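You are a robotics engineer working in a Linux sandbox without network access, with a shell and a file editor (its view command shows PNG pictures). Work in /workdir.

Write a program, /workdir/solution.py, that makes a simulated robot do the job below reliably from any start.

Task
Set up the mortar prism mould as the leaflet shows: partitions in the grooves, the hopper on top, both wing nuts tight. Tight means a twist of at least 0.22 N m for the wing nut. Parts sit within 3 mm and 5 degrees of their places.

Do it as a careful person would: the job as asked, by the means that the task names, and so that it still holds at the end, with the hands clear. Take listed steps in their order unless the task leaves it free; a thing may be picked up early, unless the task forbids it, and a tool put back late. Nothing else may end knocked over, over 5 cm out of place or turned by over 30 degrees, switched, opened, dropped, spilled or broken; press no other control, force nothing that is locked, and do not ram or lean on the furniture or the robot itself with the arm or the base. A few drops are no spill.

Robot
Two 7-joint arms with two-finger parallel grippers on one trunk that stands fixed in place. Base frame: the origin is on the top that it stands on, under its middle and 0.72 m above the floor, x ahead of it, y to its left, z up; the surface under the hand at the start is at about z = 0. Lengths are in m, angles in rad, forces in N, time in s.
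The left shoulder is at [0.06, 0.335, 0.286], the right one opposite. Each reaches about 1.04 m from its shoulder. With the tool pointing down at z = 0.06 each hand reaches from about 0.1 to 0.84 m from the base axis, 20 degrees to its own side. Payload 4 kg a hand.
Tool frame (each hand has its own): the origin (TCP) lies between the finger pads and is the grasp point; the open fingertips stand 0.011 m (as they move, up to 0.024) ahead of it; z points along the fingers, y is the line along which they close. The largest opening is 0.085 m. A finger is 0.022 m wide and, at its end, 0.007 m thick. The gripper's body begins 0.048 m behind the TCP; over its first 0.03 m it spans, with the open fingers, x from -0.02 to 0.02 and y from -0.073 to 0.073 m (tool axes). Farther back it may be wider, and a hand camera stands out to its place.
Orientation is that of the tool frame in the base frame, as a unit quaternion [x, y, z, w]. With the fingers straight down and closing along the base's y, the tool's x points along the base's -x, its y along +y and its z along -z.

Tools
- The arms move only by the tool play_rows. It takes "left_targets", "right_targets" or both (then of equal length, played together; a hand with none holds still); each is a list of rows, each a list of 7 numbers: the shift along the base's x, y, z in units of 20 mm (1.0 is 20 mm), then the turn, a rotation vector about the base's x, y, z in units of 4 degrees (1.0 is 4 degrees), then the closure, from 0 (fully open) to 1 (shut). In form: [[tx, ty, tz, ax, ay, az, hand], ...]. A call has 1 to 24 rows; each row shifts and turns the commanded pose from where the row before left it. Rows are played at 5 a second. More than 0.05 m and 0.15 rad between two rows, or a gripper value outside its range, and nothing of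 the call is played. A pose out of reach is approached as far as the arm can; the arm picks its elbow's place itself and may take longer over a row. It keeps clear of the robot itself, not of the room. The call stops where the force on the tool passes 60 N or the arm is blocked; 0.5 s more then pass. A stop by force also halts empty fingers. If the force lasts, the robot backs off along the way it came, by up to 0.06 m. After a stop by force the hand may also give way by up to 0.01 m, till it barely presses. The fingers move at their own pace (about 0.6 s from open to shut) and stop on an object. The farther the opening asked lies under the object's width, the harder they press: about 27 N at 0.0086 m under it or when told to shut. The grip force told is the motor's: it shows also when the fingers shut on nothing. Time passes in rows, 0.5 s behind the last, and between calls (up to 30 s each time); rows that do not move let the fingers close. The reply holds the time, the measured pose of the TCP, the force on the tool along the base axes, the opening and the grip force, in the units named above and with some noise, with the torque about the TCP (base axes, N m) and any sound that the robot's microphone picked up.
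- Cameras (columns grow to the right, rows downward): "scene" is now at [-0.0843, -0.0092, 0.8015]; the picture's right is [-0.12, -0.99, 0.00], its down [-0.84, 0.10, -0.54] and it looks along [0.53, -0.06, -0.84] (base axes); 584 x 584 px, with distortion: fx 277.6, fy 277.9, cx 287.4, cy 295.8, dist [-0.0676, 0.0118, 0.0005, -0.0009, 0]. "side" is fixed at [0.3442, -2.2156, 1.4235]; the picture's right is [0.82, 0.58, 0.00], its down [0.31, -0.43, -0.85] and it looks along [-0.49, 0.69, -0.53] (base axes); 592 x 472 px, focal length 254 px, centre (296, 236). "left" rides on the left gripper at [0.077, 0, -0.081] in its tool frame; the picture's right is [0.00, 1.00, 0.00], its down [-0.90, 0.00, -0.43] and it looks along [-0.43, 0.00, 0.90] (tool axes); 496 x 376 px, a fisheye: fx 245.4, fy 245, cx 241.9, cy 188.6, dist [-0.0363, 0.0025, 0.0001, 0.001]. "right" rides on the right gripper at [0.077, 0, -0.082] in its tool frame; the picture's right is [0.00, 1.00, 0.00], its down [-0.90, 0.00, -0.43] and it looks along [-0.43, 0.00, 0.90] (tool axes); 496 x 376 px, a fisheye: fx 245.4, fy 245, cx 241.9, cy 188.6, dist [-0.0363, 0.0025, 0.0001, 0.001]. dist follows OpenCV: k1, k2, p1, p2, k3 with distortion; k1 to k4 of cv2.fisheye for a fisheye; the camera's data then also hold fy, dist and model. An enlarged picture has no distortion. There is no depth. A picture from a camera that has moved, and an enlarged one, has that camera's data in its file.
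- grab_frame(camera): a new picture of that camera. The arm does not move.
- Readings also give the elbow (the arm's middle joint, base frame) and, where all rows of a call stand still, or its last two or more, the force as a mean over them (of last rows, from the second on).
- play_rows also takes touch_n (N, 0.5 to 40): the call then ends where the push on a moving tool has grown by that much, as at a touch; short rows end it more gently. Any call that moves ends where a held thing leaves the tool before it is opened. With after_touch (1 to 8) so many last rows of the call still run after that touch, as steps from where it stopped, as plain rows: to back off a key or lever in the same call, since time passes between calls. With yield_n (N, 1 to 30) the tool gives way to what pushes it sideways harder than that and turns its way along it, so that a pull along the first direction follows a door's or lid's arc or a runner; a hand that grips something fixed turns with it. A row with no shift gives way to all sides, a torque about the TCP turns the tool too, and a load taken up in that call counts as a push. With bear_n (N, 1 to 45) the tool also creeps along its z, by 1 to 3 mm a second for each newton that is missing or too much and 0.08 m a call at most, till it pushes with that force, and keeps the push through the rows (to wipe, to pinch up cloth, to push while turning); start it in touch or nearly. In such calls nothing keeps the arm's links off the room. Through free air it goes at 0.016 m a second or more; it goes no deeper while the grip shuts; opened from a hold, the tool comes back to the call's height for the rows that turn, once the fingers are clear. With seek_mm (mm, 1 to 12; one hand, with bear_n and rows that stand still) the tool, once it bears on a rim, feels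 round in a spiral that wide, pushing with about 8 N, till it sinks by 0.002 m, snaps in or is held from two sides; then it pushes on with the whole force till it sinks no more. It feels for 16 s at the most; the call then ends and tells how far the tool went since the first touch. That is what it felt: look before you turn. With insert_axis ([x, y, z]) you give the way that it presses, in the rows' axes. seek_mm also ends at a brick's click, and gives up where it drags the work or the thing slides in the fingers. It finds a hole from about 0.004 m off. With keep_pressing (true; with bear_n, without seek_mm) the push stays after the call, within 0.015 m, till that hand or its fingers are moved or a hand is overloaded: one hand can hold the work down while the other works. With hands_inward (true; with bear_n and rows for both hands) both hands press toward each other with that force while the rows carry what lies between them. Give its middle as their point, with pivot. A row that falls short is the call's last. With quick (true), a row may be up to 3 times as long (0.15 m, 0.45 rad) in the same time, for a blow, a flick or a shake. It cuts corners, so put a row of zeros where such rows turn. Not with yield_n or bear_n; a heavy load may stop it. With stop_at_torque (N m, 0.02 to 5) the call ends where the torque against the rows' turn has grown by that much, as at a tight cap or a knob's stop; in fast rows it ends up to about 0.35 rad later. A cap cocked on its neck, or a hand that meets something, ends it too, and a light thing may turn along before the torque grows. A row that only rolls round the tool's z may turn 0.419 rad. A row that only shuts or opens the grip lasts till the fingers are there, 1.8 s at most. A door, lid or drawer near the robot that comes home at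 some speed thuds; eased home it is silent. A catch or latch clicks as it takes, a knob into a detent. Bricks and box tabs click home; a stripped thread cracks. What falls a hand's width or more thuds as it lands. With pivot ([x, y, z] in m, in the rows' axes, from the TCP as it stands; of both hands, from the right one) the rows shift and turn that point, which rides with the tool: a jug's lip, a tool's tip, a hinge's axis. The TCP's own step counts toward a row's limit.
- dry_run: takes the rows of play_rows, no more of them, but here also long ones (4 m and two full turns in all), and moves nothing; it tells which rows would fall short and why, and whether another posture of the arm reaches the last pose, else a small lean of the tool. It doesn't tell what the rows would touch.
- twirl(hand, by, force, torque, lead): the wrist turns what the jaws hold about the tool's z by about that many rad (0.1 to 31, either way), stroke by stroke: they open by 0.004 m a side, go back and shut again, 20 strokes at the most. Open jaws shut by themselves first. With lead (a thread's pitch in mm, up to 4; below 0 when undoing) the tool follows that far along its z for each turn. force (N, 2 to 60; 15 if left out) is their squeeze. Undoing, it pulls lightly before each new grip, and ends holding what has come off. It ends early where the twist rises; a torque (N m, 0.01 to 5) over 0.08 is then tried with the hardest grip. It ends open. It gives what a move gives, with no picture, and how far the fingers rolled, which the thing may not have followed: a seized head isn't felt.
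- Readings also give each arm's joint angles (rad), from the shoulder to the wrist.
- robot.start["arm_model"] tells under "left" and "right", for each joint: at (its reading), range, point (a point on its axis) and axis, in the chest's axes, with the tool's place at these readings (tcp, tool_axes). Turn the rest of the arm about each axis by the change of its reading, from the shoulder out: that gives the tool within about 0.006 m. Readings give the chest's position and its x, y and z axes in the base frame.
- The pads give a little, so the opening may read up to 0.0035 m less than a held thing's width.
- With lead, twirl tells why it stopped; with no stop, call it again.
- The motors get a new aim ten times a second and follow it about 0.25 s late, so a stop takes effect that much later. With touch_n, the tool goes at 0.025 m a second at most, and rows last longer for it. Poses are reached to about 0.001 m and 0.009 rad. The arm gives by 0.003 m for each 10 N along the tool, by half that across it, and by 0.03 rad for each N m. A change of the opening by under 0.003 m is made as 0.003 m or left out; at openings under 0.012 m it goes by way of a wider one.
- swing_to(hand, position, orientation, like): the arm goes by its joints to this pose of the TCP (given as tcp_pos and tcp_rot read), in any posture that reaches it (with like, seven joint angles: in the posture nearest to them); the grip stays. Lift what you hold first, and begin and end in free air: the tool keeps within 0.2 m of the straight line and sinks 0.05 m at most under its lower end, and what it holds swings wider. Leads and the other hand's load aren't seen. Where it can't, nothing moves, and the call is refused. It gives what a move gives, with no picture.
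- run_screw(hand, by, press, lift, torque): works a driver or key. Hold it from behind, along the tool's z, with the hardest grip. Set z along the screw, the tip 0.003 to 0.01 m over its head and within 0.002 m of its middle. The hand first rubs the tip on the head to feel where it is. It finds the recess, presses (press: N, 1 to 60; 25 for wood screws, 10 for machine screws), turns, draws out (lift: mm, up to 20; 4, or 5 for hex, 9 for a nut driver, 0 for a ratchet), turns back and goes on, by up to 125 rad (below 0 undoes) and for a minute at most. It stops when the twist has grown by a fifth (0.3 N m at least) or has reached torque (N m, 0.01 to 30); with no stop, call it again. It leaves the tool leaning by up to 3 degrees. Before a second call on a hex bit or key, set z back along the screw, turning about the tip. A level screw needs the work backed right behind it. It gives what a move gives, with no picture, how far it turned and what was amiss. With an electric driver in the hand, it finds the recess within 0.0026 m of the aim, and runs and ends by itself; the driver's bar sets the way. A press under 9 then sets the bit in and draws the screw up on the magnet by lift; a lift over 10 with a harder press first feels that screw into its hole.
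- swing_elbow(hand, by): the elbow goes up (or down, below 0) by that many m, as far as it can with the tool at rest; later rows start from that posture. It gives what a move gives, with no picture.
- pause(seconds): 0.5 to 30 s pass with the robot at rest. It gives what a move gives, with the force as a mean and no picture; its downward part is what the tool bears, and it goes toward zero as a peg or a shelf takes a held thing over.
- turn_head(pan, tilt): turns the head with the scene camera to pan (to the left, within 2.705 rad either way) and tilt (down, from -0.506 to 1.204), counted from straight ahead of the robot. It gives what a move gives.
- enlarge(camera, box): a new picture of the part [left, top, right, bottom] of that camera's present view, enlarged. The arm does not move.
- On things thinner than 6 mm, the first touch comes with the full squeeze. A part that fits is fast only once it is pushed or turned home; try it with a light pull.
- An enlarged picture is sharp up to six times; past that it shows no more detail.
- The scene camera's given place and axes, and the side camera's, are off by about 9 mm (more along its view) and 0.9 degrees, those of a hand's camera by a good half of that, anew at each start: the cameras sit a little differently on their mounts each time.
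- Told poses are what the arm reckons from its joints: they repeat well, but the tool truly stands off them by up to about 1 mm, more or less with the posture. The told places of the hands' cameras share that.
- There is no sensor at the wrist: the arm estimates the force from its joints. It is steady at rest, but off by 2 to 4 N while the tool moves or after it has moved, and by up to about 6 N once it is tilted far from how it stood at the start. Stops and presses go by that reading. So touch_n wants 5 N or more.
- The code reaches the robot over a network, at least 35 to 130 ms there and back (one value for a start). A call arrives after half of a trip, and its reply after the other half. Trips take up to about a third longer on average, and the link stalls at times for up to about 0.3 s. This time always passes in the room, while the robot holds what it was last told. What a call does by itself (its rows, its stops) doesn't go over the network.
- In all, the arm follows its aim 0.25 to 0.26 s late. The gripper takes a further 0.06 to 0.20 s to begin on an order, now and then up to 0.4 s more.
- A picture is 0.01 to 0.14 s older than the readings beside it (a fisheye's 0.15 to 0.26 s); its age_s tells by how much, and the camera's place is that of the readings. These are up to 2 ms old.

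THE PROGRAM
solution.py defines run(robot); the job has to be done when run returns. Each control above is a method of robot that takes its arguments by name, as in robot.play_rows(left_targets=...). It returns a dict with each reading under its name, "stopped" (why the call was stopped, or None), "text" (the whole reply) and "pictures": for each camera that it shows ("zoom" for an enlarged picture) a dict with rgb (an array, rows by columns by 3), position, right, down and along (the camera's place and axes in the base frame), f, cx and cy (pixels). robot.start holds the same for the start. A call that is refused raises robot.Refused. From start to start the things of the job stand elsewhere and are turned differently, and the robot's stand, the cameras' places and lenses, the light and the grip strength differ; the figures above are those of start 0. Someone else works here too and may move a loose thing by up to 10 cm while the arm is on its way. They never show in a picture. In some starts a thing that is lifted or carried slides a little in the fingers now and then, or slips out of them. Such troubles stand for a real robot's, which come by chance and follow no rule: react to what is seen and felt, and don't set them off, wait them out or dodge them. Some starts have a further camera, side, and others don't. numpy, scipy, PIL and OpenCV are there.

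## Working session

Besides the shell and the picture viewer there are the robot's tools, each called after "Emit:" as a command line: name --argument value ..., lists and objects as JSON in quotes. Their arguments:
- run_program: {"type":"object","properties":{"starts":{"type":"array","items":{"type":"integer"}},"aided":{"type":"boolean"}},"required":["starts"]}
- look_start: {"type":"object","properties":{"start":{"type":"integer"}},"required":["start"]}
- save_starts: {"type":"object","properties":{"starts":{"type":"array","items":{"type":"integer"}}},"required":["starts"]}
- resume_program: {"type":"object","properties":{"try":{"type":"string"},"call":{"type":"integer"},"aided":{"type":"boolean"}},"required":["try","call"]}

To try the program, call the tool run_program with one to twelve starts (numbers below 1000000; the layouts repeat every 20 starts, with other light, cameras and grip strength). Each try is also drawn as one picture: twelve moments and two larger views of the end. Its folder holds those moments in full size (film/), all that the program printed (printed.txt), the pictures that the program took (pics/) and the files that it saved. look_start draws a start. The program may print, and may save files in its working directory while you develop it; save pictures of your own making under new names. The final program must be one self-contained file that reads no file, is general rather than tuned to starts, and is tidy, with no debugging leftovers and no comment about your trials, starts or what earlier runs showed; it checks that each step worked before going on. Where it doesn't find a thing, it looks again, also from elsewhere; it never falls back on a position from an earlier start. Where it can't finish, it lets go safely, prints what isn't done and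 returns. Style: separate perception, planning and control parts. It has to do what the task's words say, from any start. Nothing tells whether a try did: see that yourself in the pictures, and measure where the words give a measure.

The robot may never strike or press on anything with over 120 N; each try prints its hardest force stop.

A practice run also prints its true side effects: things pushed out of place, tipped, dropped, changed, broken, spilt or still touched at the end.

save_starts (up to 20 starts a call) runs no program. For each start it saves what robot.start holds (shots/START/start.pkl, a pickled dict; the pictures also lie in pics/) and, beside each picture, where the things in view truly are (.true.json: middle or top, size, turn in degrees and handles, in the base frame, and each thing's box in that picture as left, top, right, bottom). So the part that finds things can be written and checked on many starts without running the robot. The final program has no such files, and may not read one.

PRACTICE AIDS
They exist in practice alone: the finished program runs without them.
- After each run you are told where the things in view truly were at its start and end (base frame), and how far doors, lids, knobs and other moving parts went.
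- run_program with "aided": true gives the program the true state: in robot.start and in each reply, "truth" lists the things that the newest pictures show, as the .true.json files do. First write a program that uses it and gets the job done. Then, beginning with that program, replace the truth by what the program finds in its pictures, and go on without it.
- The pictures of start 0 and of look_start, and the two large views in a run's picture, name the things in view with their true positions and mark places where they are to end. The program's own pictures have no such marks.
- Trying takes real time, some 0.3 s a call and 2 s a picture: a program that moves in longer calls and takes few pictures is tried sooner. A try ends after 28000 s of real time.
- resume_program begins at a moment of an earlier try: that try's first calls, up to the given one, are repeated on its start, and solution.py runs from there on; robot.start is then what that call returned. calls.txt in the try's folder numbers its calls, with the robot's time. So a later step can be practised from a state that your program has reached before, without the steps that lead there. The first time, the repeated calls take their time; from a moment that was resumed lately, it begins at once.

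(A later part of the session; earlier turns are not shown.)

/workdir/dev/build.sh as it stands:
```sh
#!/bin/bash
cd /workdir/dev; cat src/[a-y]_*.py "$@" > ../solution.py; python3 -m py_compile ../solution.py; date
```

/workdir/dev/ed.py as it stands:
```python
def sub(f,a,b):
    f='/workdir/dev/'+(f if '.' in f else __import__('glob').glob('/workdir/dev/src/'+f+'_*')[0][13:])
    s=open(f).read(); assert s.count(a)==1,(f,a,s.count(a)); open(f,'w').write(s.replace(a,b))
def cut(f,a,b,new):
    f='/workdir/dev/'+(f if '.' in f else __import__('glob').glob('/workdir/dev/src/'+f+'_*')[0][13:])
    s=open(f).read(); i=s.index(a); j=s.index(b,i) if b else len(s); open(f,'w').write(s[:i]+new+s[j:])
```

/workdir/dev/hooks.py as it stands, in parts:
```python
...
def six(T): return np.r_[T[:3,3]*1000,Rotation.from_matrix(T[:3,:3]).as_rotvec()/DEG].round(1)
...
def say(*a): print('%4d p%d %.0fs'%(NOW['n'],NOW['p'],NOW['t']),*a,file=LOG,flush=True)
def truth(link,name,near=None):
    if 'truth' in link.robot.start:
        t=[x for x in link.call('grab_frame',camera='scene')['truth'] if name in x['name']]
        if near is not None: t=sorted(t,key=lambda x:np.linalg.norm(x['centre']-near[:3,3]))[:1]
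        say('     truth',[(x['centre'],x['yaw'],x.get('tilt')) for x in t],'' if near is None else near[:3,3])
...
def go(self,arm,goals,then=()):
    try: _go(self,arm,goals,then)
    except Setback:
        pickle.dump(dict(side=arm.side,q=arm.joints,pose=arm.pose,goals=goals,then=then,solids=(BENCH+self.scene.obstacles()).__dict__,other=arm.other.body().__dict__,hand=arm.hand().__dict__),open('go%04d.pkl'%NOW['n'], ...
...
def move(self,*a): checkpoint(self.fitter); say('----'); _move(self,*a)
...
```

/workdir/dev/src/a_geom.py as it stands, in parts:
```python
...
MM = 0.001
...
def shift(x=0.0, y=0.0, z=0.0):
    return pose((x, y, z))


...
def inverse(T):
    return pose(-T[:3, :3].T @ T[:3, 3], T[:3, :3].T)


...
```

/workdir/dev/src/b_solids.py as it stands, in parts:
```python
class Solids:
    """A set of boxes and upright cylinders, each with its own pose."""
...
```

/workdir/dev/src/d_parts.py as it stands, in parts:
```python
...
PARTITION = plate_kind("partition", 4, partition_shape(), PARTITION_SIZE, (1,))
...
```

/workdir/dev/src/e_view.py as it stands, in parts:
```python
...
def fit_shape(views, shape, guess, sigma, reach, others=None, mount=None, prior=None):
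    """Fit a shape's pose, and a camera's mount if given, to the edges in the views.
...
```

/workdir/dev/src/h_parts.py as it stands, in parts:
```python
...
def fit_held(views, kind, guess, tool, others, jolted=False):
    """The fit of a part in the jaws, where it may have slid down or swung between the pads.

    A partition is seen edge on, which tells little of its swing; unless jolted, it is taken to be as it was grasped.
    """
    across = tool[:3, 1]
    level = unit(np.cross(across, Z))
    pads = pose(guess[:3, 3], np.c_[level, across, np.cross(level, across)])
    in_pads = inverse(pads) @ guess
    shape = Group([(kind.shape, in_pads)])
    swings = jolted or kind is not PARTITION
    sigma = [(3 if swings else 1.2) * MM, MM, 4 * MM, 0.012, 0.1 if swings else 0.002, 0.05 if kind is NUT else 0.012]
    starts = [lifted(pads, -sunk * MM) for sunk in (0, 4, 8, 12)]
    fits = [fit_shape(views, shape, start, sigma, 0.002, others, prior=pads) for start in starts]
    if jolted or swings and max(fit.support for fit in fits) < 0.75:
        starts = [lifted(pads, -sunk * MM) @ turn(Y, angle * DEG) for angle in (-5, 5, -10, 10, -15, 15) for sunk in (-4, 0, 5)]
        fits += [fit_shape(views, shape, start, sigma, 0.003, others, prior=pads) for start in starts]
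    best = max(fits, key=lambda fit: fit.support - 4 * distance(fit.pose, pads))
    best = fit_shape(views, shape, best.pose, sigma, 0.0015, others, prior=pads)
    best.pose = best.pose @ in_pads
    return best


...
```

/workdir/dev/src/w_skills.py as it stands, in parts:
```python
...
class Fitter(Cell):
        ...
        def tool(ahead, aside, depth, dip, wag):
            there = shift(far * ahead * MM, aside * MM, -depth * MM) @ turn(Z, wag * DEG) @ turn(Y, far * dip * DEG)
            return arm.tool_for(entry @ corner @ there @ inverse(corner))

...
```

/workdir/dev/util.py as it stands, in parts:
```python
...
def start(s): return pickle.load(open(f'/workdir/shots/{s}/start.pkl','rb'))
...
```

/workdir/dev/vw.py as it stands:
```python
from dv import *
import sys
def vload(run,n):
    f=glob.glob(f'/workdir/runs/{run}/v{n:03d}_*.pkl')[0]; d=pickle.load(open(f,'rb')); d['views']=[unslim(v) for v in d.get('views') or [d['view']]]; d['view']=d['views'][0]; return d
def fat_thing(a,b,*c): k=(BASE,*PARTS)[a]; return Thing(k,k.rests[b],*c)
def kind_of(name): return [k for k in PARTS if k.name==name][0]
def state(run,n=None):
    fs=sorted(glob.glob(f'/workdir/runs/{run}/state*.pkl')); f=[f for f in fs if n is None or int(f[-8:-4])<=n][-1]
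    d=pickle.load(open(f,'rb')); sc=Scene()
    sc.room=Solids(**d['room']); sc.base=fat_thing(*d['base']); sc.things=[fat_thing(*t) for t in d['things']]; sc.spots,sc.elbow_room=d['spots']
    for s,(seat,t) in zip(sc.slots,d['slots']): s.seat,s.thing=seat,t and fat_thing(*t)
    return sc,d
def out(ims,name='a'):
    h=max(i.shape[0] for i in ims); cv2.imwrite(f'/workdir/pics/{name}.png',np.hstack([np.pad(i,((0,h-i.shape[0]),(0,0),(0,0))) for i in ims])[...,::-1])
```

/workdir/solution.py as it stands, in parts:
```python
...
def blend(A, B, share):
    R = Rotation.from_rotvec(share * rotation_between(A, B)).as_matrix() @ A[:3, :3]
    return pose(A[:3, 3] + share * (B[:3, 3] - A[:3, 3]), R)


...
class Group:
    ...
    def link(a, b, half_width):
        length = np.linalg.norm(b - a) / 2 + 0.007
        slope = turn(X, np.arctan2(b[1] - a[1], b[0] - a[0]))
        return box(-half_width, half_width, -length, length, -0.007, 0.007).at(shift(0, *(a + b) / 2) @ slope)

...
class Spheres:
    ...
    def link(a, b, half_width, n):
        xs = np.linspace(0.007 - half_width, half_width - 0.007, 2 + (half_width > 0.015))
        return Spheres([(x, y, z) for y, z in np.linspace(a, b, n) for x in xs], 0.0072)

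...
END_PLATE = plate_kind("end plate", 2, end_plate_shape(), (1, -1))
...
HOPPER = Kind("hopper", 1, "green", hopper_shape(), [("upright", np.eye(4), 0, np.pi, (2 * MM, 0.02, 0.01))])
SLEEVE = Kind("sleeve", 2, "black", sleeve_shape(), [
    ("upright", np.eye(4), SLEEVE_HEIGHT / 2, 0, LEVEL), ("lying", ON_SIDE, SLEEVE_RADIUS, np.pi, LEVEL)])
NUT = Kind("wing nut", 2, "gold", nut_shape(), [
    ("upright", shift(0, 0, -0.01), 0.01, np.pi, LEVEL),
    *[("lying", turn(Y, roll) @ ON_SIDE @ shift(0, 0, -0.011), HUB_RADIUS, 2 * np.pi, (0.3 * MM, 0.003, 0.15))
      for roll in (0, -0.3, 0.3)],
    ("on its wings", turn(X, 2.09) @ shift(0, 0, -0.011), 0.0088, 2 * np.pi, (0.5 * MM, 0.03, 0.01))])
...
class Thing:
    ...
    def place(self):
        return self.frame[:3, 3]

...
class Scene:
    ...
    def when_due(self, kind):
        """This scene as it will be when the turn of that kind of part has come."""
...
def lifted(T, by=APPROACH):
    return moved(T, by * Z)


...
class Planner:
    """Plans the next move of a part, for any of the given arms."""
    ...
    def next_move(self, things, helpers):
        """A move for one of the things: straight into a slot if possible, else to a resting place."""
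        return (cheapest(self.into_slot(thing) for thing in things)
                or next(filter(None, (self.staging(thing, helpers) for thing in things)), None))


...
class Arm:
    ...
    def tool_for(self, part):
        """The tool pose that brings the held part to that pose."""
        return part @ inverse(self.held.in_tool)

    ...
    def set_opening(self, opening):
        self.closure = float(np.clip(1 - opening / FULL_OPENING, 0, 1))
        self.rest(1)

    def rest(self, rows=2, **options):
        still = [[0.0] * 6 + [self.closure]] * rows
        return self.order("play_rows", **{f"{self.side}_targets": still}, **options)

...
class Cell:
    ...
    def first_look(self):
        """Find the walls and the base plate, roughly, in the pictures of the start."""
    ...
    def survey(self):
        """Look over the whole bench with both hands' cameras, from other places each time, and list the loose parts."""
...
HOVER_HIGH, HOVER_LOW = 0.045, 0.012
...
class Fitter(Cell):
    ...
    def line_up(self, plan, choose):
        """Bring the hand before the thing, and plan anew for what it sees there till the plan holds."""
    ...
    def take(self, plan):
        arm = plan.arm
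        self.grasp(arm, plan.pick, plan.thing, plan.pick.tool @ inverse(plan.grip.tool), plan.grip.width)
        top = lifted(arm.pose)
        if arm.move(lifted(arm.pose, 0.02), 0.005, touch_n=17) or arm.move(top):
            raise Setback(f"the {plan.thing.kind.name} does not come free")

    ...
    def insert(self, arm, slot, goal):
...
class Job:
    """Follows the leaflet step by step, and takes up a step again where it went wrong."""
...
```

View /workdir/pics/a.png

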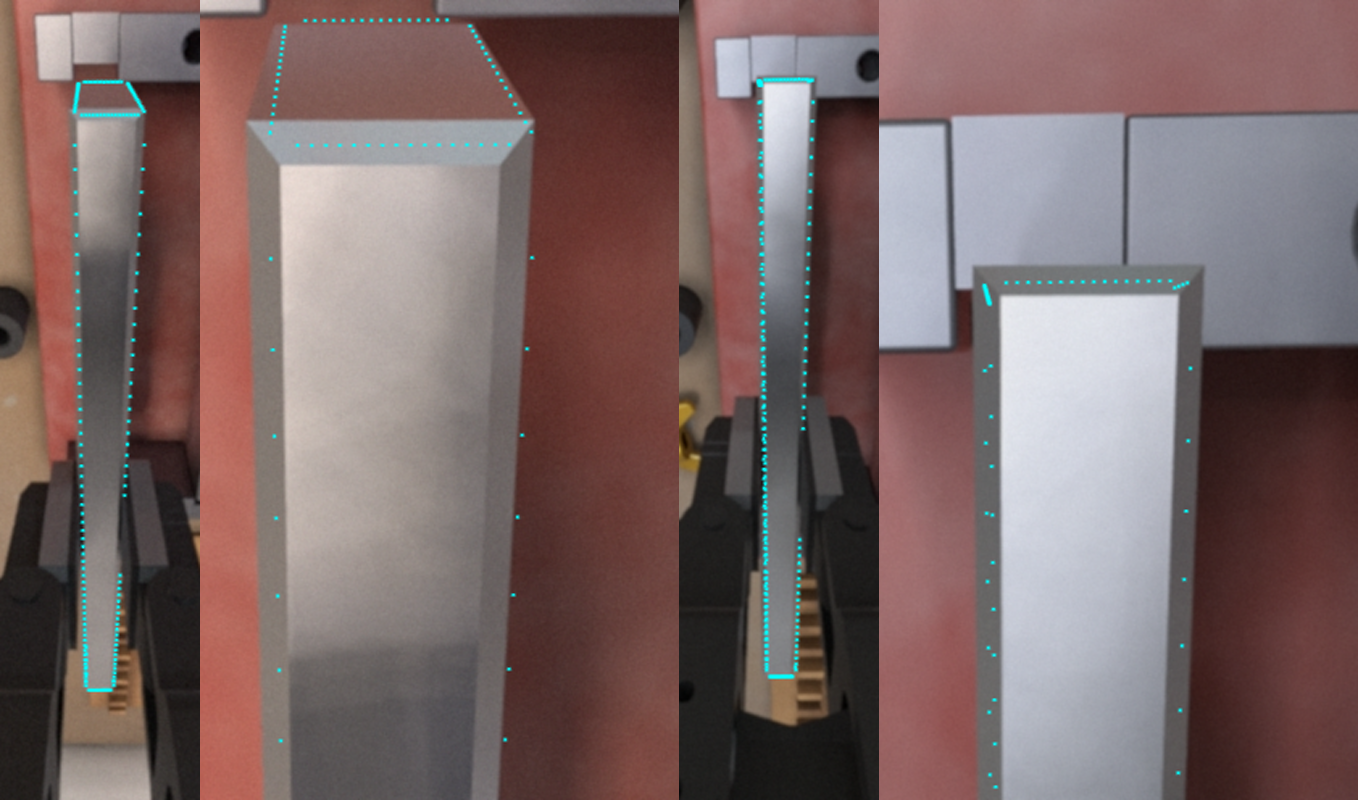

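```bash
cd /workdir/dev; cat util.py | head -20; cat > /tmp/e.py <<'EOF'
from ed import *
sub('h','''    best = fit_shape(views, shape, best.pose, sigma, 0.0015, others, prior=pads)
''','''    starts = [best.pose @ shift(0, aside * MM) for aside in (0, -0.8, 0.8)]
    best = max((fit_shape(views, shape, start, sigma, 0.001, others, prior=pads) for start in starts), key=lambda fit: fit.support)
''')
EOF
python3 - < /tmp/e.py; cat > /tmp/x.py <<'EOF'
from vw import *
for run,ns in (('039_start8',(50,52)),('039_start2',(50,52))):
  for n in ns:
    d=vload(run,n); o=Solids(**d['others']); g=d['guess']
    f=fit_held(d['views'],PARTITION,g,d['tool'],o); print(run,n,six(inverse(d['tool'])@f.pose),round(f.support,2))
for s in (0,20,40,11,31):
    try: st=start(s); print(s,st['left_tcp_pos'],st['right_tcp_pos'])
    except Exception as e: print(s,e)
EOF
python3 - < /tmp/x.py | cut -c1-900; ls ../shots
```

```text
import numpy as np, cv2, pickle, json
from scipy.spatial.transform import Rotation as Rot
def axes(p): return np.array([p['right'],p['down'],p['along']]).T
def project(p,X):
    x=(np.asarray(X,float)-p['position'])@axes(p)
    m=p.get('model'); f=p['f']; fy=p.get('fy',f)
    if m=='fisheye':
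        r=np.hypot(x[...,0],x[...,1]); th=np.arctan2(r,x[...,2]); k=p['dist']; t2=th*th
        s=th*(1+t2*(k[0]+t2*(k[1]+t2*(k[2]+t2*k[3]))))/np.maximum(r,1e-12)
        a,b=x[...,0]*s,x[...,1]*s
    else:
        a,b=x[...,0]/x[...,2],x[...,1]/x[...,2]
        if m=='radial':
            k1,k2,p1,p2,k3=p['dist']; r2=a*a+b*b; g=1+r2*(k1+r2*(k2+r2*k3))
            a,b=a*g+2*p1*a*b+p2*(r2+2*a*a), b*g+p1*(r2+2*b*b)+2*p2*a*b
    return np.stack([p['cx']+f*a,p['cy']+fy*b],-1)
def ortho(p,x0,x1,y0,y1,z=0,res=0.002):
    xs=np.arange(x1,x0,-res); ys=np.arange(y1,y0,-res)
    X=np.stack(np.broadcast_arrays(xs[:,None],ys[None,:],z),-1)
    uv=project(p,X).astype(np.float32)
039_start8 50 [   4.64    0.71   27.7  -178.81    0.32   18.86] 0.74
039_start8 52 [   4.7     0.77   27.63 -178.48    0.4    18.81] 0.76
039_start2 50 [   0.84    0.74   24.36 -179.94    0.61   -0.  ] 0.8
039_start2 52 [   0.8     0.99   24.33 -179.83    0.78   -0.02] 0.8
0 [0.395, 0.2348, 0.3309] [0.4438, -0.1218, 0.3366]
20 [0.4066, 0.2152, 0.2818] [0.4288, -0.1662, 0.3405]
40 [0.4307, 0.1618, 0.3617] [0.3435, -0.1527, 0.3869]
11 [0.3449, 0.5244, 0.3877] [0.376, 0.0088, 0.3361]
31 [0.3679, 0.5079, 0.3287] [0.3749, 0.03, 0.2964]
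0
1
10
11
12
13
14
15
16
17
18
19
2
20
3
31
4
40
5
6
7
8
9
```

```bash
cd /workdir/dev; sed -n '/^class EdgeProfiles/,/^class Fit/p' src/e_view.py; sed -n '/^class Shape/,/^class Group/p' src/b_solids.py; sed -n '/def hide/,/^def box/p' src/b_solids.py
```

```text
class EdgeProfiles:
    """The picture's edge strength across each visible edge point of a shape."""

    STEPS = np.arange(-20, 21)

    def __init__(self, view, shape, T, reach, others):
        rows = shape.edges(apply(inverse(T), view.eye))
        screens = shape.solids.grown(-0.3 * MM).at(T) + others.grown(0.5 * MM)
        rows = rows[view.sees(apply(T, rows[:, :3]), screens)]
        self.points, tangents, self.outward, spread = np.split(rows[:, :12], 4, axis=1)
        self.weights = rows[:, 12]
        self.view, self.count = view, len(rows)
        if not self.count:
            return
        placed = apply(T, self.points)
        self.pixels = view.project(placed)
        along = unit(view.project(apply(T, self.points + 0.1 * MM * tangents)) - self.pixels)
        self.normals = along[:, ::-1] * (1, -1)
        self.scale = view.f[0] / np.maximum(apply(inverse(view.camera), placed)[:, 2], 0.02)
        stride = np.maximum(reach * self.scale / 14, 0.5)
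        self.offsets = stride[:, None] * self.STEPS
        across = self.pixels[:, None] + self.offsets[..., None] * self.normals[:, None]
        span = np.maximum(stride, 1.0)[:, None, None] * self.normals[:, None]

        def contrast(at):
            slope = sum(sample(view.tone, at + span + side * along[:, None])
                        - sample(view.tone, at - span + side * along[:, None]) for side in (-1.5, 0, 1.5)) / 3
            return np.sqrt((slope ** 2).mean(axis=2))

        apart = (view.project(apply(T, self.points + spread)) - self.pixels)[:, None]
        strength = np.sqrt(contrast(across + apart) * contrast(across - apart)) if spread.any() else contrast(across)
        before, after = np.roll(strength, 1, axis=1), np.roll(strength, -1, axis=1)
        peak = (strength > before) & (strength >= after) & view.inside(across)
        peak[:, [0, -1]] = False
        bend = np.minimum(before - 2 * strength + after, -1e-6)
        self.offsets = self.offsets + peak * stride[:, None] * 0.5 * (before - after) / bend
        self.peaks = peak * strength ** 2 / (strength ** 2 + 0.07 ** 2) * (0.5 + 0.5 * np.minimum(strength / 0.4, 1))

    def shifts(self, T, swell, camera=None):
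        """How far, in pixels, each edge point moves across its edge under another pose."""
        points = apply(T, self.points + swell * self.outward)
        return ((self.view.project(points, camera) - self.pixels) * self.normals).sum(1)


class Fit:
class Shape:
    """A rigid thing: its solids, and the edges by which it is seen.

    An edge point is a row of place, tangent, outward direction, spread and weight.
    A bevel shows as two lines, which lie by the spread to either side of its points.
    """

    def __init__(self, solids):
        self.solids, self.rows, self.shafts = solids, np.empty((0, 13)), []

    @property
    def points(self):
        return self.rows[:, :3]

    @staticmethod
    def _rows(points, tangents, outward, weight, spread=0):
        vectors = [np.broadcast_to(v, points.shape) for v in (points, tangents, outward, spread)]
        return np.hstack([*vectors, np.full((len(points), 1), weight)])

    def line(self, a, b, step=3 * MM, weight=1.0, outward=0, spread=0):
        a, b = np.array(a, float), np.array(b, float)
        n = max(3, round(np.linalg.norm(b - a) / step))
        points = a + np.linspace(1, n, n)[:, None] / (n + 1) * (b - a)
        self.rows = np.vstack([self.rows, self._rows(points, unit(b - a), outward, weight, spread)])

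    def outline(self, corners, step=3 * MM, weight=1.0):
        """A level polygon, anticlockwise round the material."""
        for a, b in zip(corners, corners[1:] + corners[:1]):
            self.line(a, b, step, weight, np.cross(unit(np.subtract(b, a)), Z))

    def rectangle(self, x0, x1, y0, y1, z, step=3 * MM, weight=1.0):
        self.outline([(x0, y0, z), (x1, y0, z), (x1, y1, z), (x0, y1, z)], step, weight)

    def circle(self, x, y, radius, z, n=16, weight=1.0, facing=1):
        a = np.arange(n) * 2 * np.pi / n
        out = np.stack([np.cos(a), np.sin(a), 0 * a], axis=1)
        ring = self._rows((x, y, z) + radius * out, np.cross(Z, out), facing * out, weight)
        self.rows = np.vstack([self.rows, ring])

    def hole(self, x, y, radius, z, n=16, weight=1.0):
        self.circle(x, y, radius, z, n, weight, facing=-1)

    def shaft(self, x, y, radius, z0, z1, n=8, weight=1.0):
        """The two outlines of an upright cylinder, which depend on the viewpoint."""
        self.shafts.append((np.array([x, y, 0.0]), radius, np.linspace(z0, z1, n + 2)[1:-1], weight))

    def edges(self, eye):
        """The edge points for an eye in the shape's own frame."""
        rows = [self.rows]
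        for foot, radius, heights, weight in self.shafts:
            away = np.hypot(*(eye - foot)[:2])
            if away > 1.5 * radius:
                bearing = np.arctan2(eye[1] - foot[1], eye[0] - foot[0])
                for a in bearing + np.array([-1, 1]) * np.arccos(radius / away):
                    out = np.array([np.cos(a), np.sin(a), 0])
                    rows.append(self._rows(foot + radius * out + heights[:, None] * Z, Z, out, weight))
        return np.vstack(rows)


class Group:
    def hide(self, points, eye):
        """Which points lie behind a solid, seen from the eye."""
        if not len(self):
            return np.zeros(len(points), bool)
        start = self._local(eye[None])
        way = self._local(points) - start
        way = np.where(np.abs(way) < 1e-9, 1e-9, way)
        a, b = (-self.halves[:, None] - start) / way, (self.halves[:, None] - start) / way
        enter, leave = np.minimum(a, b).max(axis=2), np.maximum(a, b).min(axis=2)
        if self.rounds.any():
            s, w = start[self.rounds, :, :2], way[self.rounds, :, :2]
            square = (w * w).sum(2)
            middle = -(s * w).sum(2) / square
            rest = middle ** 2 - ((s * s).sum(2) - self.halves[self.rounds, :1] ** 2) / square
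            half = np.where(rest > 0, np.sqrt(np.abs(rest)), -1.0)
            enter[self.rounds] = np.maximum(enter[self.rounds], middle - half)
            leave[self.rounds] = np.minimum(leave[self.rounds], middle + half)
        return ((enter < leave) & (enter < 1) & (leave > 0)).any(axis=0)


def box(x0, x1, y0, y1, z0, z1):
```

```bash
cd /workdir/dev; cat > /tmp/e.py <<'EOF'
from ed import *
sub('h','''    starts = [best.pose @ shift(0, aside * MM) for aside in (0, -0.8, 0.8)]
    best = max((fit_shape(views, shape, start, sigma, 0.001, others, prior=pads) for start in starts), key=lambda fit: fit.support)
''','''    best = fit_shape(views, shape, best.pose, sigma, 0.0015, others, prior=pads)
''')
EOF
python3 - < /tmp/e.py
python3 - <<'EOF' > layouts.py
import sys; sys.path.insert(0,'.')
from util import *
T={}
for s in range(20):
    t=truth(s); T[s]=[x['centre'][:2] for x in t if 'hopper' in x['name']][0]
print('HOPPERS=',T)
print('''def layout(robot):
    c=[x['centre'][:2] for x in robot.start['truth'] if 'hopper' in x['name']][0]
    return min(HOPPERS,key=lambda s:np.hypot(*np.subtract(HOPPERS[s],c)))''')
EOF
cat layouts.py | cut -c1-500
cat > p12.py <<'EOF'
LIMIT=950
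_jrun=Job.run
def drops(self,L):
    f=self.fitter; sc=self.scene; rng=np.random.default_rng(L)
    f.first_look(); f.survey()
    def drop(thing):
        plan=Planner(sc.when_due(thing.kind) if thing.kind is PARTITION and not sc.steps[0][1].thing else sc,self.arms).next_move([thing],self.arms)
        if not plan: return
        plan=f.line_up(plan,lambda t,arms: Planner(sc.when_due(thing.kind) if thing.kind is PARTITION and not sc.steps[0][1].thing else sc,arms).next_move([t],self.arms))
        if not plan: return
        arm=plan.arm; f.take(plan)
        goal=plan.place.tool@inverse(plan.grip.tool); B=arm.tool_for(lifted(goal,(plan.slot.depth if plan.slot else 0)+HOVER_HIGH))
        s=rng.uniform(.15,1); M=blend(arm.pose,B,s)
        f.go(arm,[lifted(M,h) for h in (0,.02,.04,.07)])
        say('DROP',thing.kind.name,round(s,2),six(arm.part)); arm.held=None; arm.set_opening(arm.opening+.012); arm.move(lifted(arm.pose,.03)); arm.rest(3)
    def of(kind): return [t for t in sc.things if t.kind is kind]
    todo=[END_PLATE,END_PLATE,PARTITION,SLEEVE,NUT,NUT] if L%2 else [PARTITION,PARTITION,PARTITION,SLEEVE,NUT,HOPPER]
    if L%2==0:
        for _ in range(2): self.move(of(END_PLATE),self.onward)
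    for kind in todo:
        try: drop(max(of(kind),key=lambda t:t.place[1] if kind is PARTITION else rng.random()))
        except (Setback,ValueError) as e:
            say('SETBACK',repr(e))
            for arm in self.arms:
                if arm.held: arm.held=None; arm.set_opening(arm.opening+.012); arm.move(lifted(arm.pose,.03))
    f.survey(); f.survey()
def jrun(self):
    L=layout(self.fitter.link.robot)
    if L in (12,8,2,13): _jrun(self)
    else: drops(self,L)
Job.run=jrun
EOF
./build.sh hooks.py layouts.py p12.py; python3 -m pyflakes ../solution.py 2>/dev/null | head
```

```text
HOPPERS= {0: [0.473, -0.386], 1: [0.356, -0.428], 2: [0.352, -0.32], 3: [0.427, -0.37], 4: [0.319, -0.387], 5: [0.398, -0.375], 6: [0.264, -0.324], 7: [0.372, -0.408], 8: [0.38, -0.373], 9: [0.249, -0.144], 10: [0.284, -0.379], 11: [0.258, -0.172], 12: [0.308, -0.31], 13: [0.426, -0.358], 14: [0.318, -0.323], 15: [0.305, -0.388], 16: [0.277, -0.342], 17: [0.35, -0.35], 18: [0.274, -0.172], 19: [0.377, -0.183]}
def layout(robot):
    c=[x['centre'][:2] for x in robot.start['truth'] if 'hopper' in x['name']][0]
    return min(HOPPERS,key=lambda s:np.hypot(*np.subtract(HOPPERS[s],c)))
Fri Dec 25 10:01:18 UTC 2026
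```

Emit:
run_program --starts '[12,8,2,13,3,14,16,19,10,17]' --aided true

```text
start 12: the program ran to its end; ended at 615 s after 368 calls; force stops 0; side effects: none; picture: runs/040_start12/film.png
truly, at the start (base frame, m): partition plate middle [0.338, 0.418, 0.025], turned 0.0 degrees; partition plate middle [0.332, 0.495, 0.02], turned -163.0 degrees; partition plate middle [0.446, 0.358, 0.02], turned -87.0 degrees; partition plate middle [0.338, 0.286, 0.025], turned 0.0 degrees; grooved end plate middle [0.338, 0.242, 0.025], turned -90.0 degrees; grooved end plate middle [0.338, 0.198, 0.025], turned -90.0 degrees; filling hopper middle [0.308, -0.31, 0.014], turned 2.0 degrees; clamp sleeve middle [0.488, 0.353, 0.013], turned 130.0 degrees; clamp sleeve middle [0.47, -0.034, 0.013], turned 93.0 degrees; wing nut middle [0.491, -0.247, 0.009], turned 81.0 degrees; wing nut middle [0.5, 0.132, 0.009], turned 141.0 degrees; leaflet middle [0.647, 0.058, 0.133], turned -90.0 degrees
truly, at the end (base frame, m): partition plate middle [0.338, 0.418, 0.025], turned 0.0 degrees; partition plate middle [0.332, 0.495, 0.02], turned -163.0 degrees; partition plate middle [0.446, 0.358, 0.02], turned -87.0 degrees; partition plate middle [0.338, 0.291, 0.025], turned 0.0 degrees; grooved end plate middle [0.334, -0.08, 0.032], turned -90.0 degrees; grooved end plate middle [0.336, 0.204, 0.021], turned -115.0 degrees; filling hopper middle [0.308, -0.31, 0.014], turned 2.0 degrees; clamp sleeve middle [0.488, 0.353, 0.013], turned 130.0 degrees; clamp sleeve middle [0.47, -0.034, 0.013], turned 93.0 degrees; wing nut middle [0.491, -0.247, 0.009], turned 81.0 degrees; wing nut middle [0.5, 0.132, 0.009], turned 141.0 degrees; steel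 roller middle [0.451, -0.455, 0.021], turned -90.0 degrees; steel roller middle [0.295, -0.455, 0.021], turned -90.0 degrees; steel roller middle [0.451, -0.517, 0.021], turned -90.0 degrees; steel roller middle [0.295, -0.517, 0.021], turned -90.0 degrees; brake roller middle [0.451, -0.579, 0.021], turned -90.0 degrees

start 8: the program ran to its end; ended at 951 s after 639 calls; force stops 0; side effects: none; picture: runs/040_start8/film.png
truly, at the start (base frame, m): partition plate middle [0.381, 0.374, 0.02], turned 152.0 degrees; partition plate middle [0.337, 0.293, 0.025], turned 1.0 degrees; partition plate middle [0.338, 0.23, 0.025], turned 0.0 degrees; partition plate middle [0.338, 0.186, 0.025], turned 0.0 degrees; grooved end plate middle [0.338, 0.142, 0.025], turned -90.0 degrees; grooved end plate middle [0.338, 0.098, 0.025], turned -90.0 degrees; filling hopper middle [0.38, -0.373, 0.014], turned 5.0 degrees; clamp sleeve middle [0.448, -0.081, 0.013], turned -98.0 degrees; clamp sleeve middle [0.49, 0.18, 0.013], turned -31.0 degrees; wing nut middle [0.503, 0.003, 0.009], turned 148.0 degrees; wing nut middle [0.46, -0.234, 0.009], turned -20.0 degrees; leaflet middle [0.647, -0.042, 0.133], turned -90.0 degrees; steel roller middle [0.451, -0.555, 0.021], turned -90.0 degrees
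truly, at the end (base frame, m): partition plate middle [0.408, -0.09, 0.032], turned 90.0 degrees; partition plate middle [0.258, -0.093, 0.032], turned -90.0 degrees; partition plate middle [0.308, -0.092, 0.032], turned -90.0 degrees; partition plate middle [0.358, -0.092, 0.032], turned -90.0 degrees; grooved end plate middle [0.333, -0.005, 0.032], turned 90.0 degrees; grooved end plate middle [0.333, -0.179, 0.032], turned -90.0 degrees; filling hopper middle [0.334, -0.092, 0.066], turned 90.0 degrees; clamp sleeve middle [0.333, -0.219, 0.071], turned -101.0 degrees; clamp sleeve middle [0.333, 0.036, 0.071], turned -61.0 degrees; wing nut middle [0.338, 0.007, 0.079], turned 105.0 degrees; wing nut middle [0.333, -0.22, 0.103], turned 84.0 degrees; steel roller middle [0.451, -0.555, 0.021], turned -90.0 degrees; steel roller middle [0.295, -0.555, 0.021], turned -90.0 degrees; steel roller middle [0.451, -0.617, 0.021], turned -90.0 degrees; steel roller middle [0.295, -0.617, 0.021], turned -90.0 degrees; brake roller middle [0.451, -0.679, 0.021], turned -90.0 degrees

start 2: the program ran to its end; ended at 951 s after 687 calls; force stops 0; side effects: none; picture: runs/040_start2/film.png
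truly, at the start (base frame, m): partition plate middle [0.39, 0.392, 0.02], turned 168.0 degrees; partition plate middle [0.518, 0.228, 0.02], turned -91.0 degrees; partition plate middle [0.338, 0.23, 0.025], turned 0.0 degrees; partition plate middle [0.338, 0.186, 0.025], turned 0.0 degrees; grooved end plate middle [0.338, 0.142, 0.025], turned -90.0 degrees; grooved end plate middle [0.338, 0.098, 0.025], turned -90.0 degrees; filling hopper middle [0.352, -0.32, 0.014], turned -3.0 degrees; clamp sleeve middle [0.446, -0.208, 0.013], turned 89.0 degrees; clamp sleeve middle [0.45, -0.09, 0.013], turned 137.0 degrees; wing nut middle [0.462, 0.064, 0.009], turned -98.0 degrees; wing nut middle [0.452, -0.025, 0.009], turned -73.0 degrees; leaflet middle [0.644, -0.101, 0.133], turned -89.0 degrees
truly, at the end (base frame, m): partition plate middle [0.409, -0.093, 0.032], turned 90.0 degrees; partition plate middle [0.358, -0.093, 0.032], turned -90.0 degrees; partition plate middle [0.258, -0.093, 0.032], turned -90.0 degrees; partition plate middle [0.308, -0.093, 0.032], turned -90.0 degrees; grooved end plate middle [0.334, -0.005, 0.032], turned 90.0 degrees; grooved end plate middle [0.333, -0.179, 0.032], turned -90.0 degrees; filling hopper middle [0.333, -0.091, 0.066], turned 90.0 degrees; clamp sleeve middle [0.334, 0.036, 0.071], turned 119.0 degrees; clamp sleeve middle [0.333, -0.219, 0.071], turned 136.0 degrees; wing nut middle [0.333, 0.036, 0.102], turned 98.0 degrees; wing nut middle [0.333, -0.22, 0.103], turned 151.0 degrees; steel roller middle [0.451, -0.555, 0.021], turned -90.0 degrees; leaflet middle [0.644, -0.101, 0.133], turned -89.0 degrees; steel roller middle [0.295, -0.555, 0.021], turned -90.0 degrees; steel roller middle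 [0.451, -0.617, 0.021], turned -90.0 degrees; steel roller middle [0.295, -0.617, 0.021], turned -90.0 degrees

start 13: the program ran to its end; ended at 835 s after 560 calls; force stops 0; side effects: none; picture: runs/040_start13/film.png
truly, at the start (base frame, m): partition plate middle [0.338, 0.318, 0.025], turned 0.0 degrees; partition plate middle [0.418, 0.357, 0.02], turned 171.0 degrees; partition plate middle [0.338, 0.23, 0.025], turned 0.0 degrees; partition plate middle [0.338, 0.186, 0.025], turned 0.0 degrees; grooved end plate middle [0.481, 0.206, 0.02], turned -166.0 degrees; grooved end plate middle [0.338, 0.098, 0.025], turned -90.0 degrees; filling hopper middle [0.426, -0.358, 0.014], turned -3.0 degrees; clamp sleeve middle [0.487, -0.169, 0.013], turned 112.0 degrees; clamp sleeve middle [0.458, -0.243, 0.013], turned 45.0 degrees; wing nut middle [0.459, -0.049, 0.009], turned -174.0 degrees; wing nut middle [0.457, -0.103, 0.009], turned -84.0 degrees; leaflet middle [0.642, -0.01, 0.133], turned -88.0 degrees; steel roller middle [0.451, -0.555, 0.021], turned -90.0 degrees
truly, at the end (base frame, m): partition plate middle [0.259, -0.093, 0.032], turned -90.0 degrees; partition plate middle [0.391, 0.123, 0.019], turned 161.0 degrees; partition plate middle [0.309, -0.093, 0.032], turned -90.0 degrees; partition plate middle [0.359, -0.093, 0.032], turned -90.0 degrees; grooved end plate middle [0.334, -0.005, 0.032], turned 90.0 degrees; grooved end plate middle [0.334, -0.179, 0.032], turned -90.0 degrees; filling hopper middle [0.426, -0.358, 0.014], turned -3.0 degrees; clamp sleeve middle [0.487, -0.169, 0.013], turned 112.0 degrees; clamp sleeve middle [0.458, -0.243, 0.013], turned 45.0 degrees; wing nut middle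 [0.459, -0.049, 0.009], turned -174.0 degrees; wing nut middle [0.457, -0.103, 0.009], turned -84.0 degrees; steel roller middle [0.295, -0.555, 0.021], turned -90.0 degrees; steel roller middle [0.295, -0.617, 0.021], turned -90.0 degrees; steel roller middle [0.451, -0.555, 0.021], turned -90.0 degrees; steel roller middle [0.451, -0.617, 0.021], turned -90.0 degrees; steel roller middle [0.295, -0.679, 0.021], turned -90.0 degrees

start 3: the program ran to its end; ended at 453 s after 281 calls; force stops 0; side effects: none; picture: runs/040_start3/film.png
truly, at the start (base frame, m): partition plate middle [0.267, 0.381, 0.02], turned -149.0 degrees; partition plate middle [0.288, 0.274, 0.025], turned 0.0 degrees; partition plate middle [0.442, 0.3, 0.02], turned 101.0 degrees; partition plate middle [0.288, 0.186, 0.025], turned 0.0 degrees; grooved end plate middle [0.242, 0.065, 0.02], turned -93.0 degrees; grooved end plate middle [0.288, 0.098, 0.025], turned -90.0 degrees; filling hopper middle [0.427, -0.37, 0.014], turned 179.0 degrees; clamp sleeve middle [0.461, -0.089, 0.013], turned -61.0 degrees; clamp sleeve middle [0.443, 0.146, 0.013], turned -80.0 degrees; wing nut middle [0.429, 0.016, 0.009], turned -10.0 degrees; wing nut middle [0.398, -0.177, 0.009], turned 79.0 degrees; leaflet middle [0.597, -0.042, 0.133], turned -90.0 degrees
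truly, at the end (base frame, m): partition plate middle [0.229, 0.119, 0.019], turned -163.0 degrees; partition plate middle [0.288, 0.274, 0.025], turned 0.0 degrees; partition plate middle [0.442, 0.3, 0.02], turned 101.0 degrees; partition plate middle [0.288, 0.186, 0.025], turned 0.0 degrees; grooved end plate middle [0.275, -0.063, 0.032], turned -93.0 degrees; grooved end plate middle [0.327, 0.033, 0.086], turned -96.0 degrees; filling hopper middle [0.427, -0.37, 0.014], turned 179.0 degrees; clamp sleeve middle [0.443, -0.166, 0.013], turned -65.0 degrees; clamp sleeve middle [0.443, 0.146, 0.013], turned -80.0 degrees; wing nut middle [0.341, -0.148, 0.025], turned -107.0 degrees; wing nut middle [0.419, -0.197, 0.008], turned -135.0 degrees; steel roller middle [0.245, -0.555, 0.021], turned -90.0 degrees; steel roller middle [0.245, -0.617, 0.021], turned -90.0 degrees; steel roller middle [0.401, -0.555, 0.021], turned -90.0 degrees; steel roller middle [0.401, -0.617, 0.021], turned -90.0 degrees; steel roller middle [0.245, -0.679, 0.021], turned -90.0 degrees

start 14: the program ran to its end; ended at 488 s after 310 calls; force stops 0; side effects: none; picture: runs/040_start14/film.png
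truly, at the start (base frame, m): partition plate middle [0.17, 0.35, 0.02], turned 81.0 degrees; partition plate middle [0.441, 0.496, 0.02], turned 13.0 degrees; partition plate middle [0.338, 0.33, 0.025], turned 0.0 degrees; partition plate middle [0.337, 0.285, 0.025], turned 0.0 degrees; grooved end plate middle [0.338, 0.242, 0.025], turned -90.0 degrees; grooved end plate middle [0.338, 0.198, 0.025], turned -90.0 degrees; filling hopper middle [0.318, -0.323, 0.014], turned 170.0 degrees; clamp sleeve middle [0.564, 0.381, 0.013], turned 4.0 degrees; clamp sleeve middle [0.488, -0.012, 0.013], turned -177.0 degrees; wing nut middle [0.502, 0.288, 0.009], turned 166.0 degrees; wing nut middle [0.465, 0.087, 0.009], turned -165.0 degrees; leaflet middle [0.642, 0.05, 0.133], turned -90.0 degrees
truly, at the end (base frame, m): partition plate middle [0.17, 0.35, 0.02], turned 81.0 degrees; partition plate middle [0.176, 0.029, 0.005], turned -83.0 degrees; partition plate middle [0.338, 0.33, 0.025], turned 0.0 degrees; partition plate middle [0.337, 0.285, 0.025], turned 0.0 degrees; grooved end plate middle [0.333, -0.079, 0.032], turned -90.0 degrees; grooved end plate middle [0.334, 0.095, 0.032], turned 90.0 degrees; filling hopper middle [0.324, -0.147, 0.048], turned -134.0 degrees; clamp sleeve middle [0.348, 0.24, 0.018], turned 24.0 degrees; clamp sleeve middle [0.488, -0.012, 0.013], turned -177.0 degrees; wing nut middle [0.502, 0.288, 0.009], turned 166.0 degrees; wing nut middle [0.474, -0.159, 0.009], turned -169.0 degrees; steel roller middle [0.295, -0.455, 0.021], turned -90.0 degrees; steel roller middle [0.295, -0.517, 0.021], turned -90.0 degrees; steel roller middle [0.451, -0.455, 0.021], turned -90.0 degrees; steel roller middle [0.451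, -0.517, 0.021], turned -90.0 degrees; steel roller middle [0.295, -0.579, 0.021], turned -90.0 degrees

start 16: the program ran to its end; ended at 162 s after 114 calls; force stops 0; side effects: pm end0 is still touched; picture: runs/040_start16/film.png
truly, at the start (base frame, m): partition plate middle [0.448, 0.221, 0.02], turned 86.0 degrees; partition plate middle [0.338, 0.274, 0.025], turned 0.0 degrees; partition plate middle [0.338, 0.23, 0.025], turned 0.0 degrees; partition plate middle [0.338, 0.186, 0.025], turned 0.0 degrees; grooved end plate middle [0.297, 0.396, 0.02], turned -67.0 degrees; grooved end plate middle [0.338, 0.098, 0.025], turned -90.0 degrees; filling hopper middle [0.277, -0.342, 0.014], turned -4.0 degrees; clamp sleeve middle [0.508, 0.132, 0.013], turned -16.0 degrees; clamp sleeve middle [0.464, -0.066, 0.013], turned -103.0 degrees; wing nut middle [0.516, 0.028, 0.009], turned 78.0 degrees; wing nut middle [0.455, -0.13, 0.009], turned 67.0 degrees; leaflet middle [0.647, -0.042, 0.133], turned -90.0 degrees
truly, at the end (base frame, m): partition plate middle [0.448, 0.221, 0.02], turned 86.0 degrees; partition plate middle [0.338, 0.274, 0.025], turned 0.0 degrees; partition plate middle [0.338, 0.23, 0.025], turned 0.0 degrees; partition plate middle [0.338, 0.186, 0.025], turned 0.0 degrees; grooved end plate middle [0.293, 0.401, 0.085], turned -68.0 degrees; grooved end plate middle [0.333, -0.179, 0.032], turned -90.0 degrees; filling hopper middle [0.277, -0.342, 0.014], turned -4.0 degrees; clamp sleeve middle [0.508, 0.132, 0.013], turned -16.0 degrees; clamp sleeve middle [0.464, -0.066, 0.013], turned -103.0 degrees; wing nut middle [0.516, 0.028, 0.009], turned 78.0 degrees; wing nut middle [0.455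, -0.13, 0.009], turned 67.0 degrees; steel roller middle [0.295, -0.555, 0.021], turned -90.0 degrees; steel roller middle [0.295, -0.617, 0.021], turned -90.0 degrees; steel roller middle [0.451, -0.555, 0.021], turned -90.0 degrees; steel roller middle [0.451, -0.617, 0.021], turned -90.0 degrees; steel roller middle [0.295, -0.679, 0.021], turned -90.0 degrees

start 19: the program ran to its end; ended at 432 s after 299 calls; force stops 0; side effects: none; picture: runs/040_start19/film.png
truly, at the start (base frame, m): partition plate middle [0.164, 0.559, 0.02], turned -165.0 degrees; partition plate middle [0.338, 0.474, 0.025], turned 0.0 degrees; partition plate middle [0.338, 0.43, 0.025], turned 0.0 degrees; partition plate middle [0.338, 0.386, 0.025], turned 0.0 degrees; grooved end plate middle [0.463, 0.46, 0.02], turned 0.0 degrees; grooved end plate middle [0.338, 0.298, 0.025], turned -90.0 degrees; filling hopper middle [0.377, -0.183, 0.014], turned 12.0 degrees; clamp sleeve middle [0.475, 0.204, 0.013], turned 167.0 degrees; clamp sleeve middle [0.478, 0.309, 0.013], turned 133.0 degrees; wing nut middle [0.498, -0.037, 0.009], turned -135.0 degrees; wing nut middle [0.496, 0.048, 0.013], turned -27.0 degrees; leaflet middle [0.651, 0.118, 0.133], turned -89.0 degrees
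truly, at the end (base frame, m): partition plate middle [0.197, 0.218, 0.005], turned 92.0 degrees; partition plate middle [0.338, 0.474, 0.025], turned 0.0 degrees; partition plate middle [0.338, 0.43, 0.025], turned 0.0 degrees; partition plate middle [0.338, 0.386, 0.025], turned 0.0 degrees; grooved end plate middle [0.417, 0.297, 0.028], turned -38.0 degrees; grooved end plate middle [0.321, 0.163, 0.019], turned 158.0 degrees; filling hopper middle [0.377, -0.183, 0.014], turned 12.0 degrees; clamp sleeve middle [0.475, 0.204, 0.013], turned 167.0 degrees; clamp sleeve middle [0.527, 0.32, 0.011], turned 78.0 degrees; wing nut middle [0.497, -0.016, 0.009], turned -174.0 degrees; wing nut middle [0.512, 0.131, 0.013], turned -39.0 degrees; steel roller middle [0.295, -0.355, 0.021], turned -90.0 degrees; steel roller middle [0.295, -0.417, 0.021], turned -90.0 degrees; steel roller middle [0.451, -0.355, 0.021], turned -90.0 degrees; steel roller middle [0.451, -0.417, 0.021], turned -90.0 degrees; steel roller middle [0.295, -0.479, 0.021], turned -90.0 degrees

start 10: the program ran to its end; ended at 512 s after 351 calls; force stops 0; side effects: none; picture: runs/040_start10/film.png
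truly, at the start (base frame, m): partition plate middle [0.338, 0.318, 0.025], turned 0.0 degrees; partition plate middle [0.245, 0.41, 0.02], turned -3.0 degrees; partition plate middle [0.338, 0.23, 0.025], turned 0.0 degrees; partition plate middle [0.484, 0.261, 0.02], turned 91.0 degrees; grooved end plate middle [0.338, 0.142, 0.025], turned -90.0 degrees; grooved end plate middle [0.338, 0.098, 0.025], turned -90.0 degrees; filling hopper middle [0.284, -0.379, 0.014], turned 1.0 degrees; clamp sleeve middle [0.497, 0.111, 0.013], turned 21.0 degrees; clamp sleeve middle [0.467, 0.026, 0.013], turned -151.0 degrees; wing nut middle [0.499, -0.115, 0.009], turned 153.0 degrees; wing nut middle [0.415, -0.268, 0.009], turned 14.0 degrees; leaflet middle [0.65, -0.016, 0.133], turned -90.0 degrees; steel roller middle [0.451, -0.555, 0.021], turned -90.0 degrees; steel roller middle [0.295, -0.555, 0.021], turned -90.0 degrees
truly, at the end (base frame, m): partition plate middle [0.323, 0.183, 0.034], turned -26.0 degrees; partition plate middle [0.275, -0.076, 0.039], turned -89.0 degrees; partition plate middle [0.338, 0.23, 0.025], turned 0.0 degrees; partition plate middle [0.322, -0.09, 0.041], turned 82.0 degrees; grooved end plate middle [0.333, -0.005, 0.032], turned 90.0 degrees; grooved end plate middle [0.334, -0.179, 0.032], turned -90.0 degrees; filling hopper middle [0.333, -0.103, 0.108], turned 87.0 degrees; clamp sleeve middle [0.497, 0.111, 0.013], turned 21.0 degrees; clamp sleeve middle [0.493, -0.038, 0.013], turned -142.0 degrees; wing nut middle [0.499, -0.115, 0.009], turned 153.0 degrees; wing nut middle [0.417, -0.316, 0.009], turned -10.0 degrees; steel roller middle [0.295, -0.555, 0.021], turned -90.0 degrees; steel roller middle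 [0.295, -0.617, 0.021], turned -90.0 degrees; steel roller middle [0.451, -0.555, 0.021], turned -90.0 degrees; steel roller middle [0.451, -0.617, 0.021], turned -90.0 degrees; steel roller middle [0.295, -0.679, 0.021], turned -90.0 degrees

start 17: the program ran to its end; ended at 420 s after 283 calls; force stops 0; side effects: none; picture: runs/040_start17/film.png
truly, at the start (base frame, m): partition plate middle [0.51, 0.283, 0.02], turned 101.0 degrees; partition plate middle [0.338, 0.324, 0.025], turned 0.0 degrees; partition plate middle [0.418, 0.428, 0.02], turned -30.0 degrees; partition plate middle [0.3, 0.261, 0.025], turned -179.0 degrees; grooved end plate middle [0.338, 0.192, 0.025], turned -90.0 degrees; grooved end plate middle [0.338, 0.148, 0.025], turned -90.0 degrees; filling hopper middle [0.35, -0.35, 0.014], turned -171.0 degrees; clamp sleeve middle [0.508, 0.167, 0.013], turned -65.0 degrees; clamp sleeve middle [0.489, -0.011, 0.013], turned -70.0 degrees; wing nut middle [0.455, 0.071, 0.009], turned 21.0 degrees; wing nut middle [0.459, -0.101, 0.009], turned -28.0 degrees; leaflet middle [0.647, 0.047, 0.133], turned -91.0 degrees
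truly, at the end (base frame, m): partition plate middle [0.51, 0.283, 0.02], turned 101.0 degrees; partition plate middle [0.338, 0.324, 0.025], turned 0.0 degrees; partition plate middle [0.316, 0.183, 0.019], turned -52.0 degrees; partition plate middle [0.3, 0.27, 0.019], turned 179.0 degrees; grooved end plate middle [0.333, 0.014, 0.019], turned 89.0 degrees; grooved end plate middle [0.329, 0.057, 0.028], turned -90.0 degrees; filling hopper middle [0.35, -0.35, 0.014], turned -171.0 degrees; clamp sleeve middle [0.508, 0.167, 0.013], turned -65.0 degrees; clamp sleeve middle [0.364, -0.134, 0.025], turned -82.0 degrees; wing nut middle [0.505, -0.255, 0.009], turned 28.0 degrees; wing nut middle [0.487, -0.204, 0.009], turned 6.0 degrees; steel roller middle [0.295, -0.505, 0.021], turned -90.0 degrees; steel roller middle [0.295, -0.567, 0.021], turned -90.0 degrees; steel roller middle [0.451, -0.505, 0.021], turned -90.0 degrees; steel roller middle [0.451, -0.567, 0.021], turned -90.0 degrees; steel roller middle [0.295, -0.629, 0.021], turned -90.0 degrees
```

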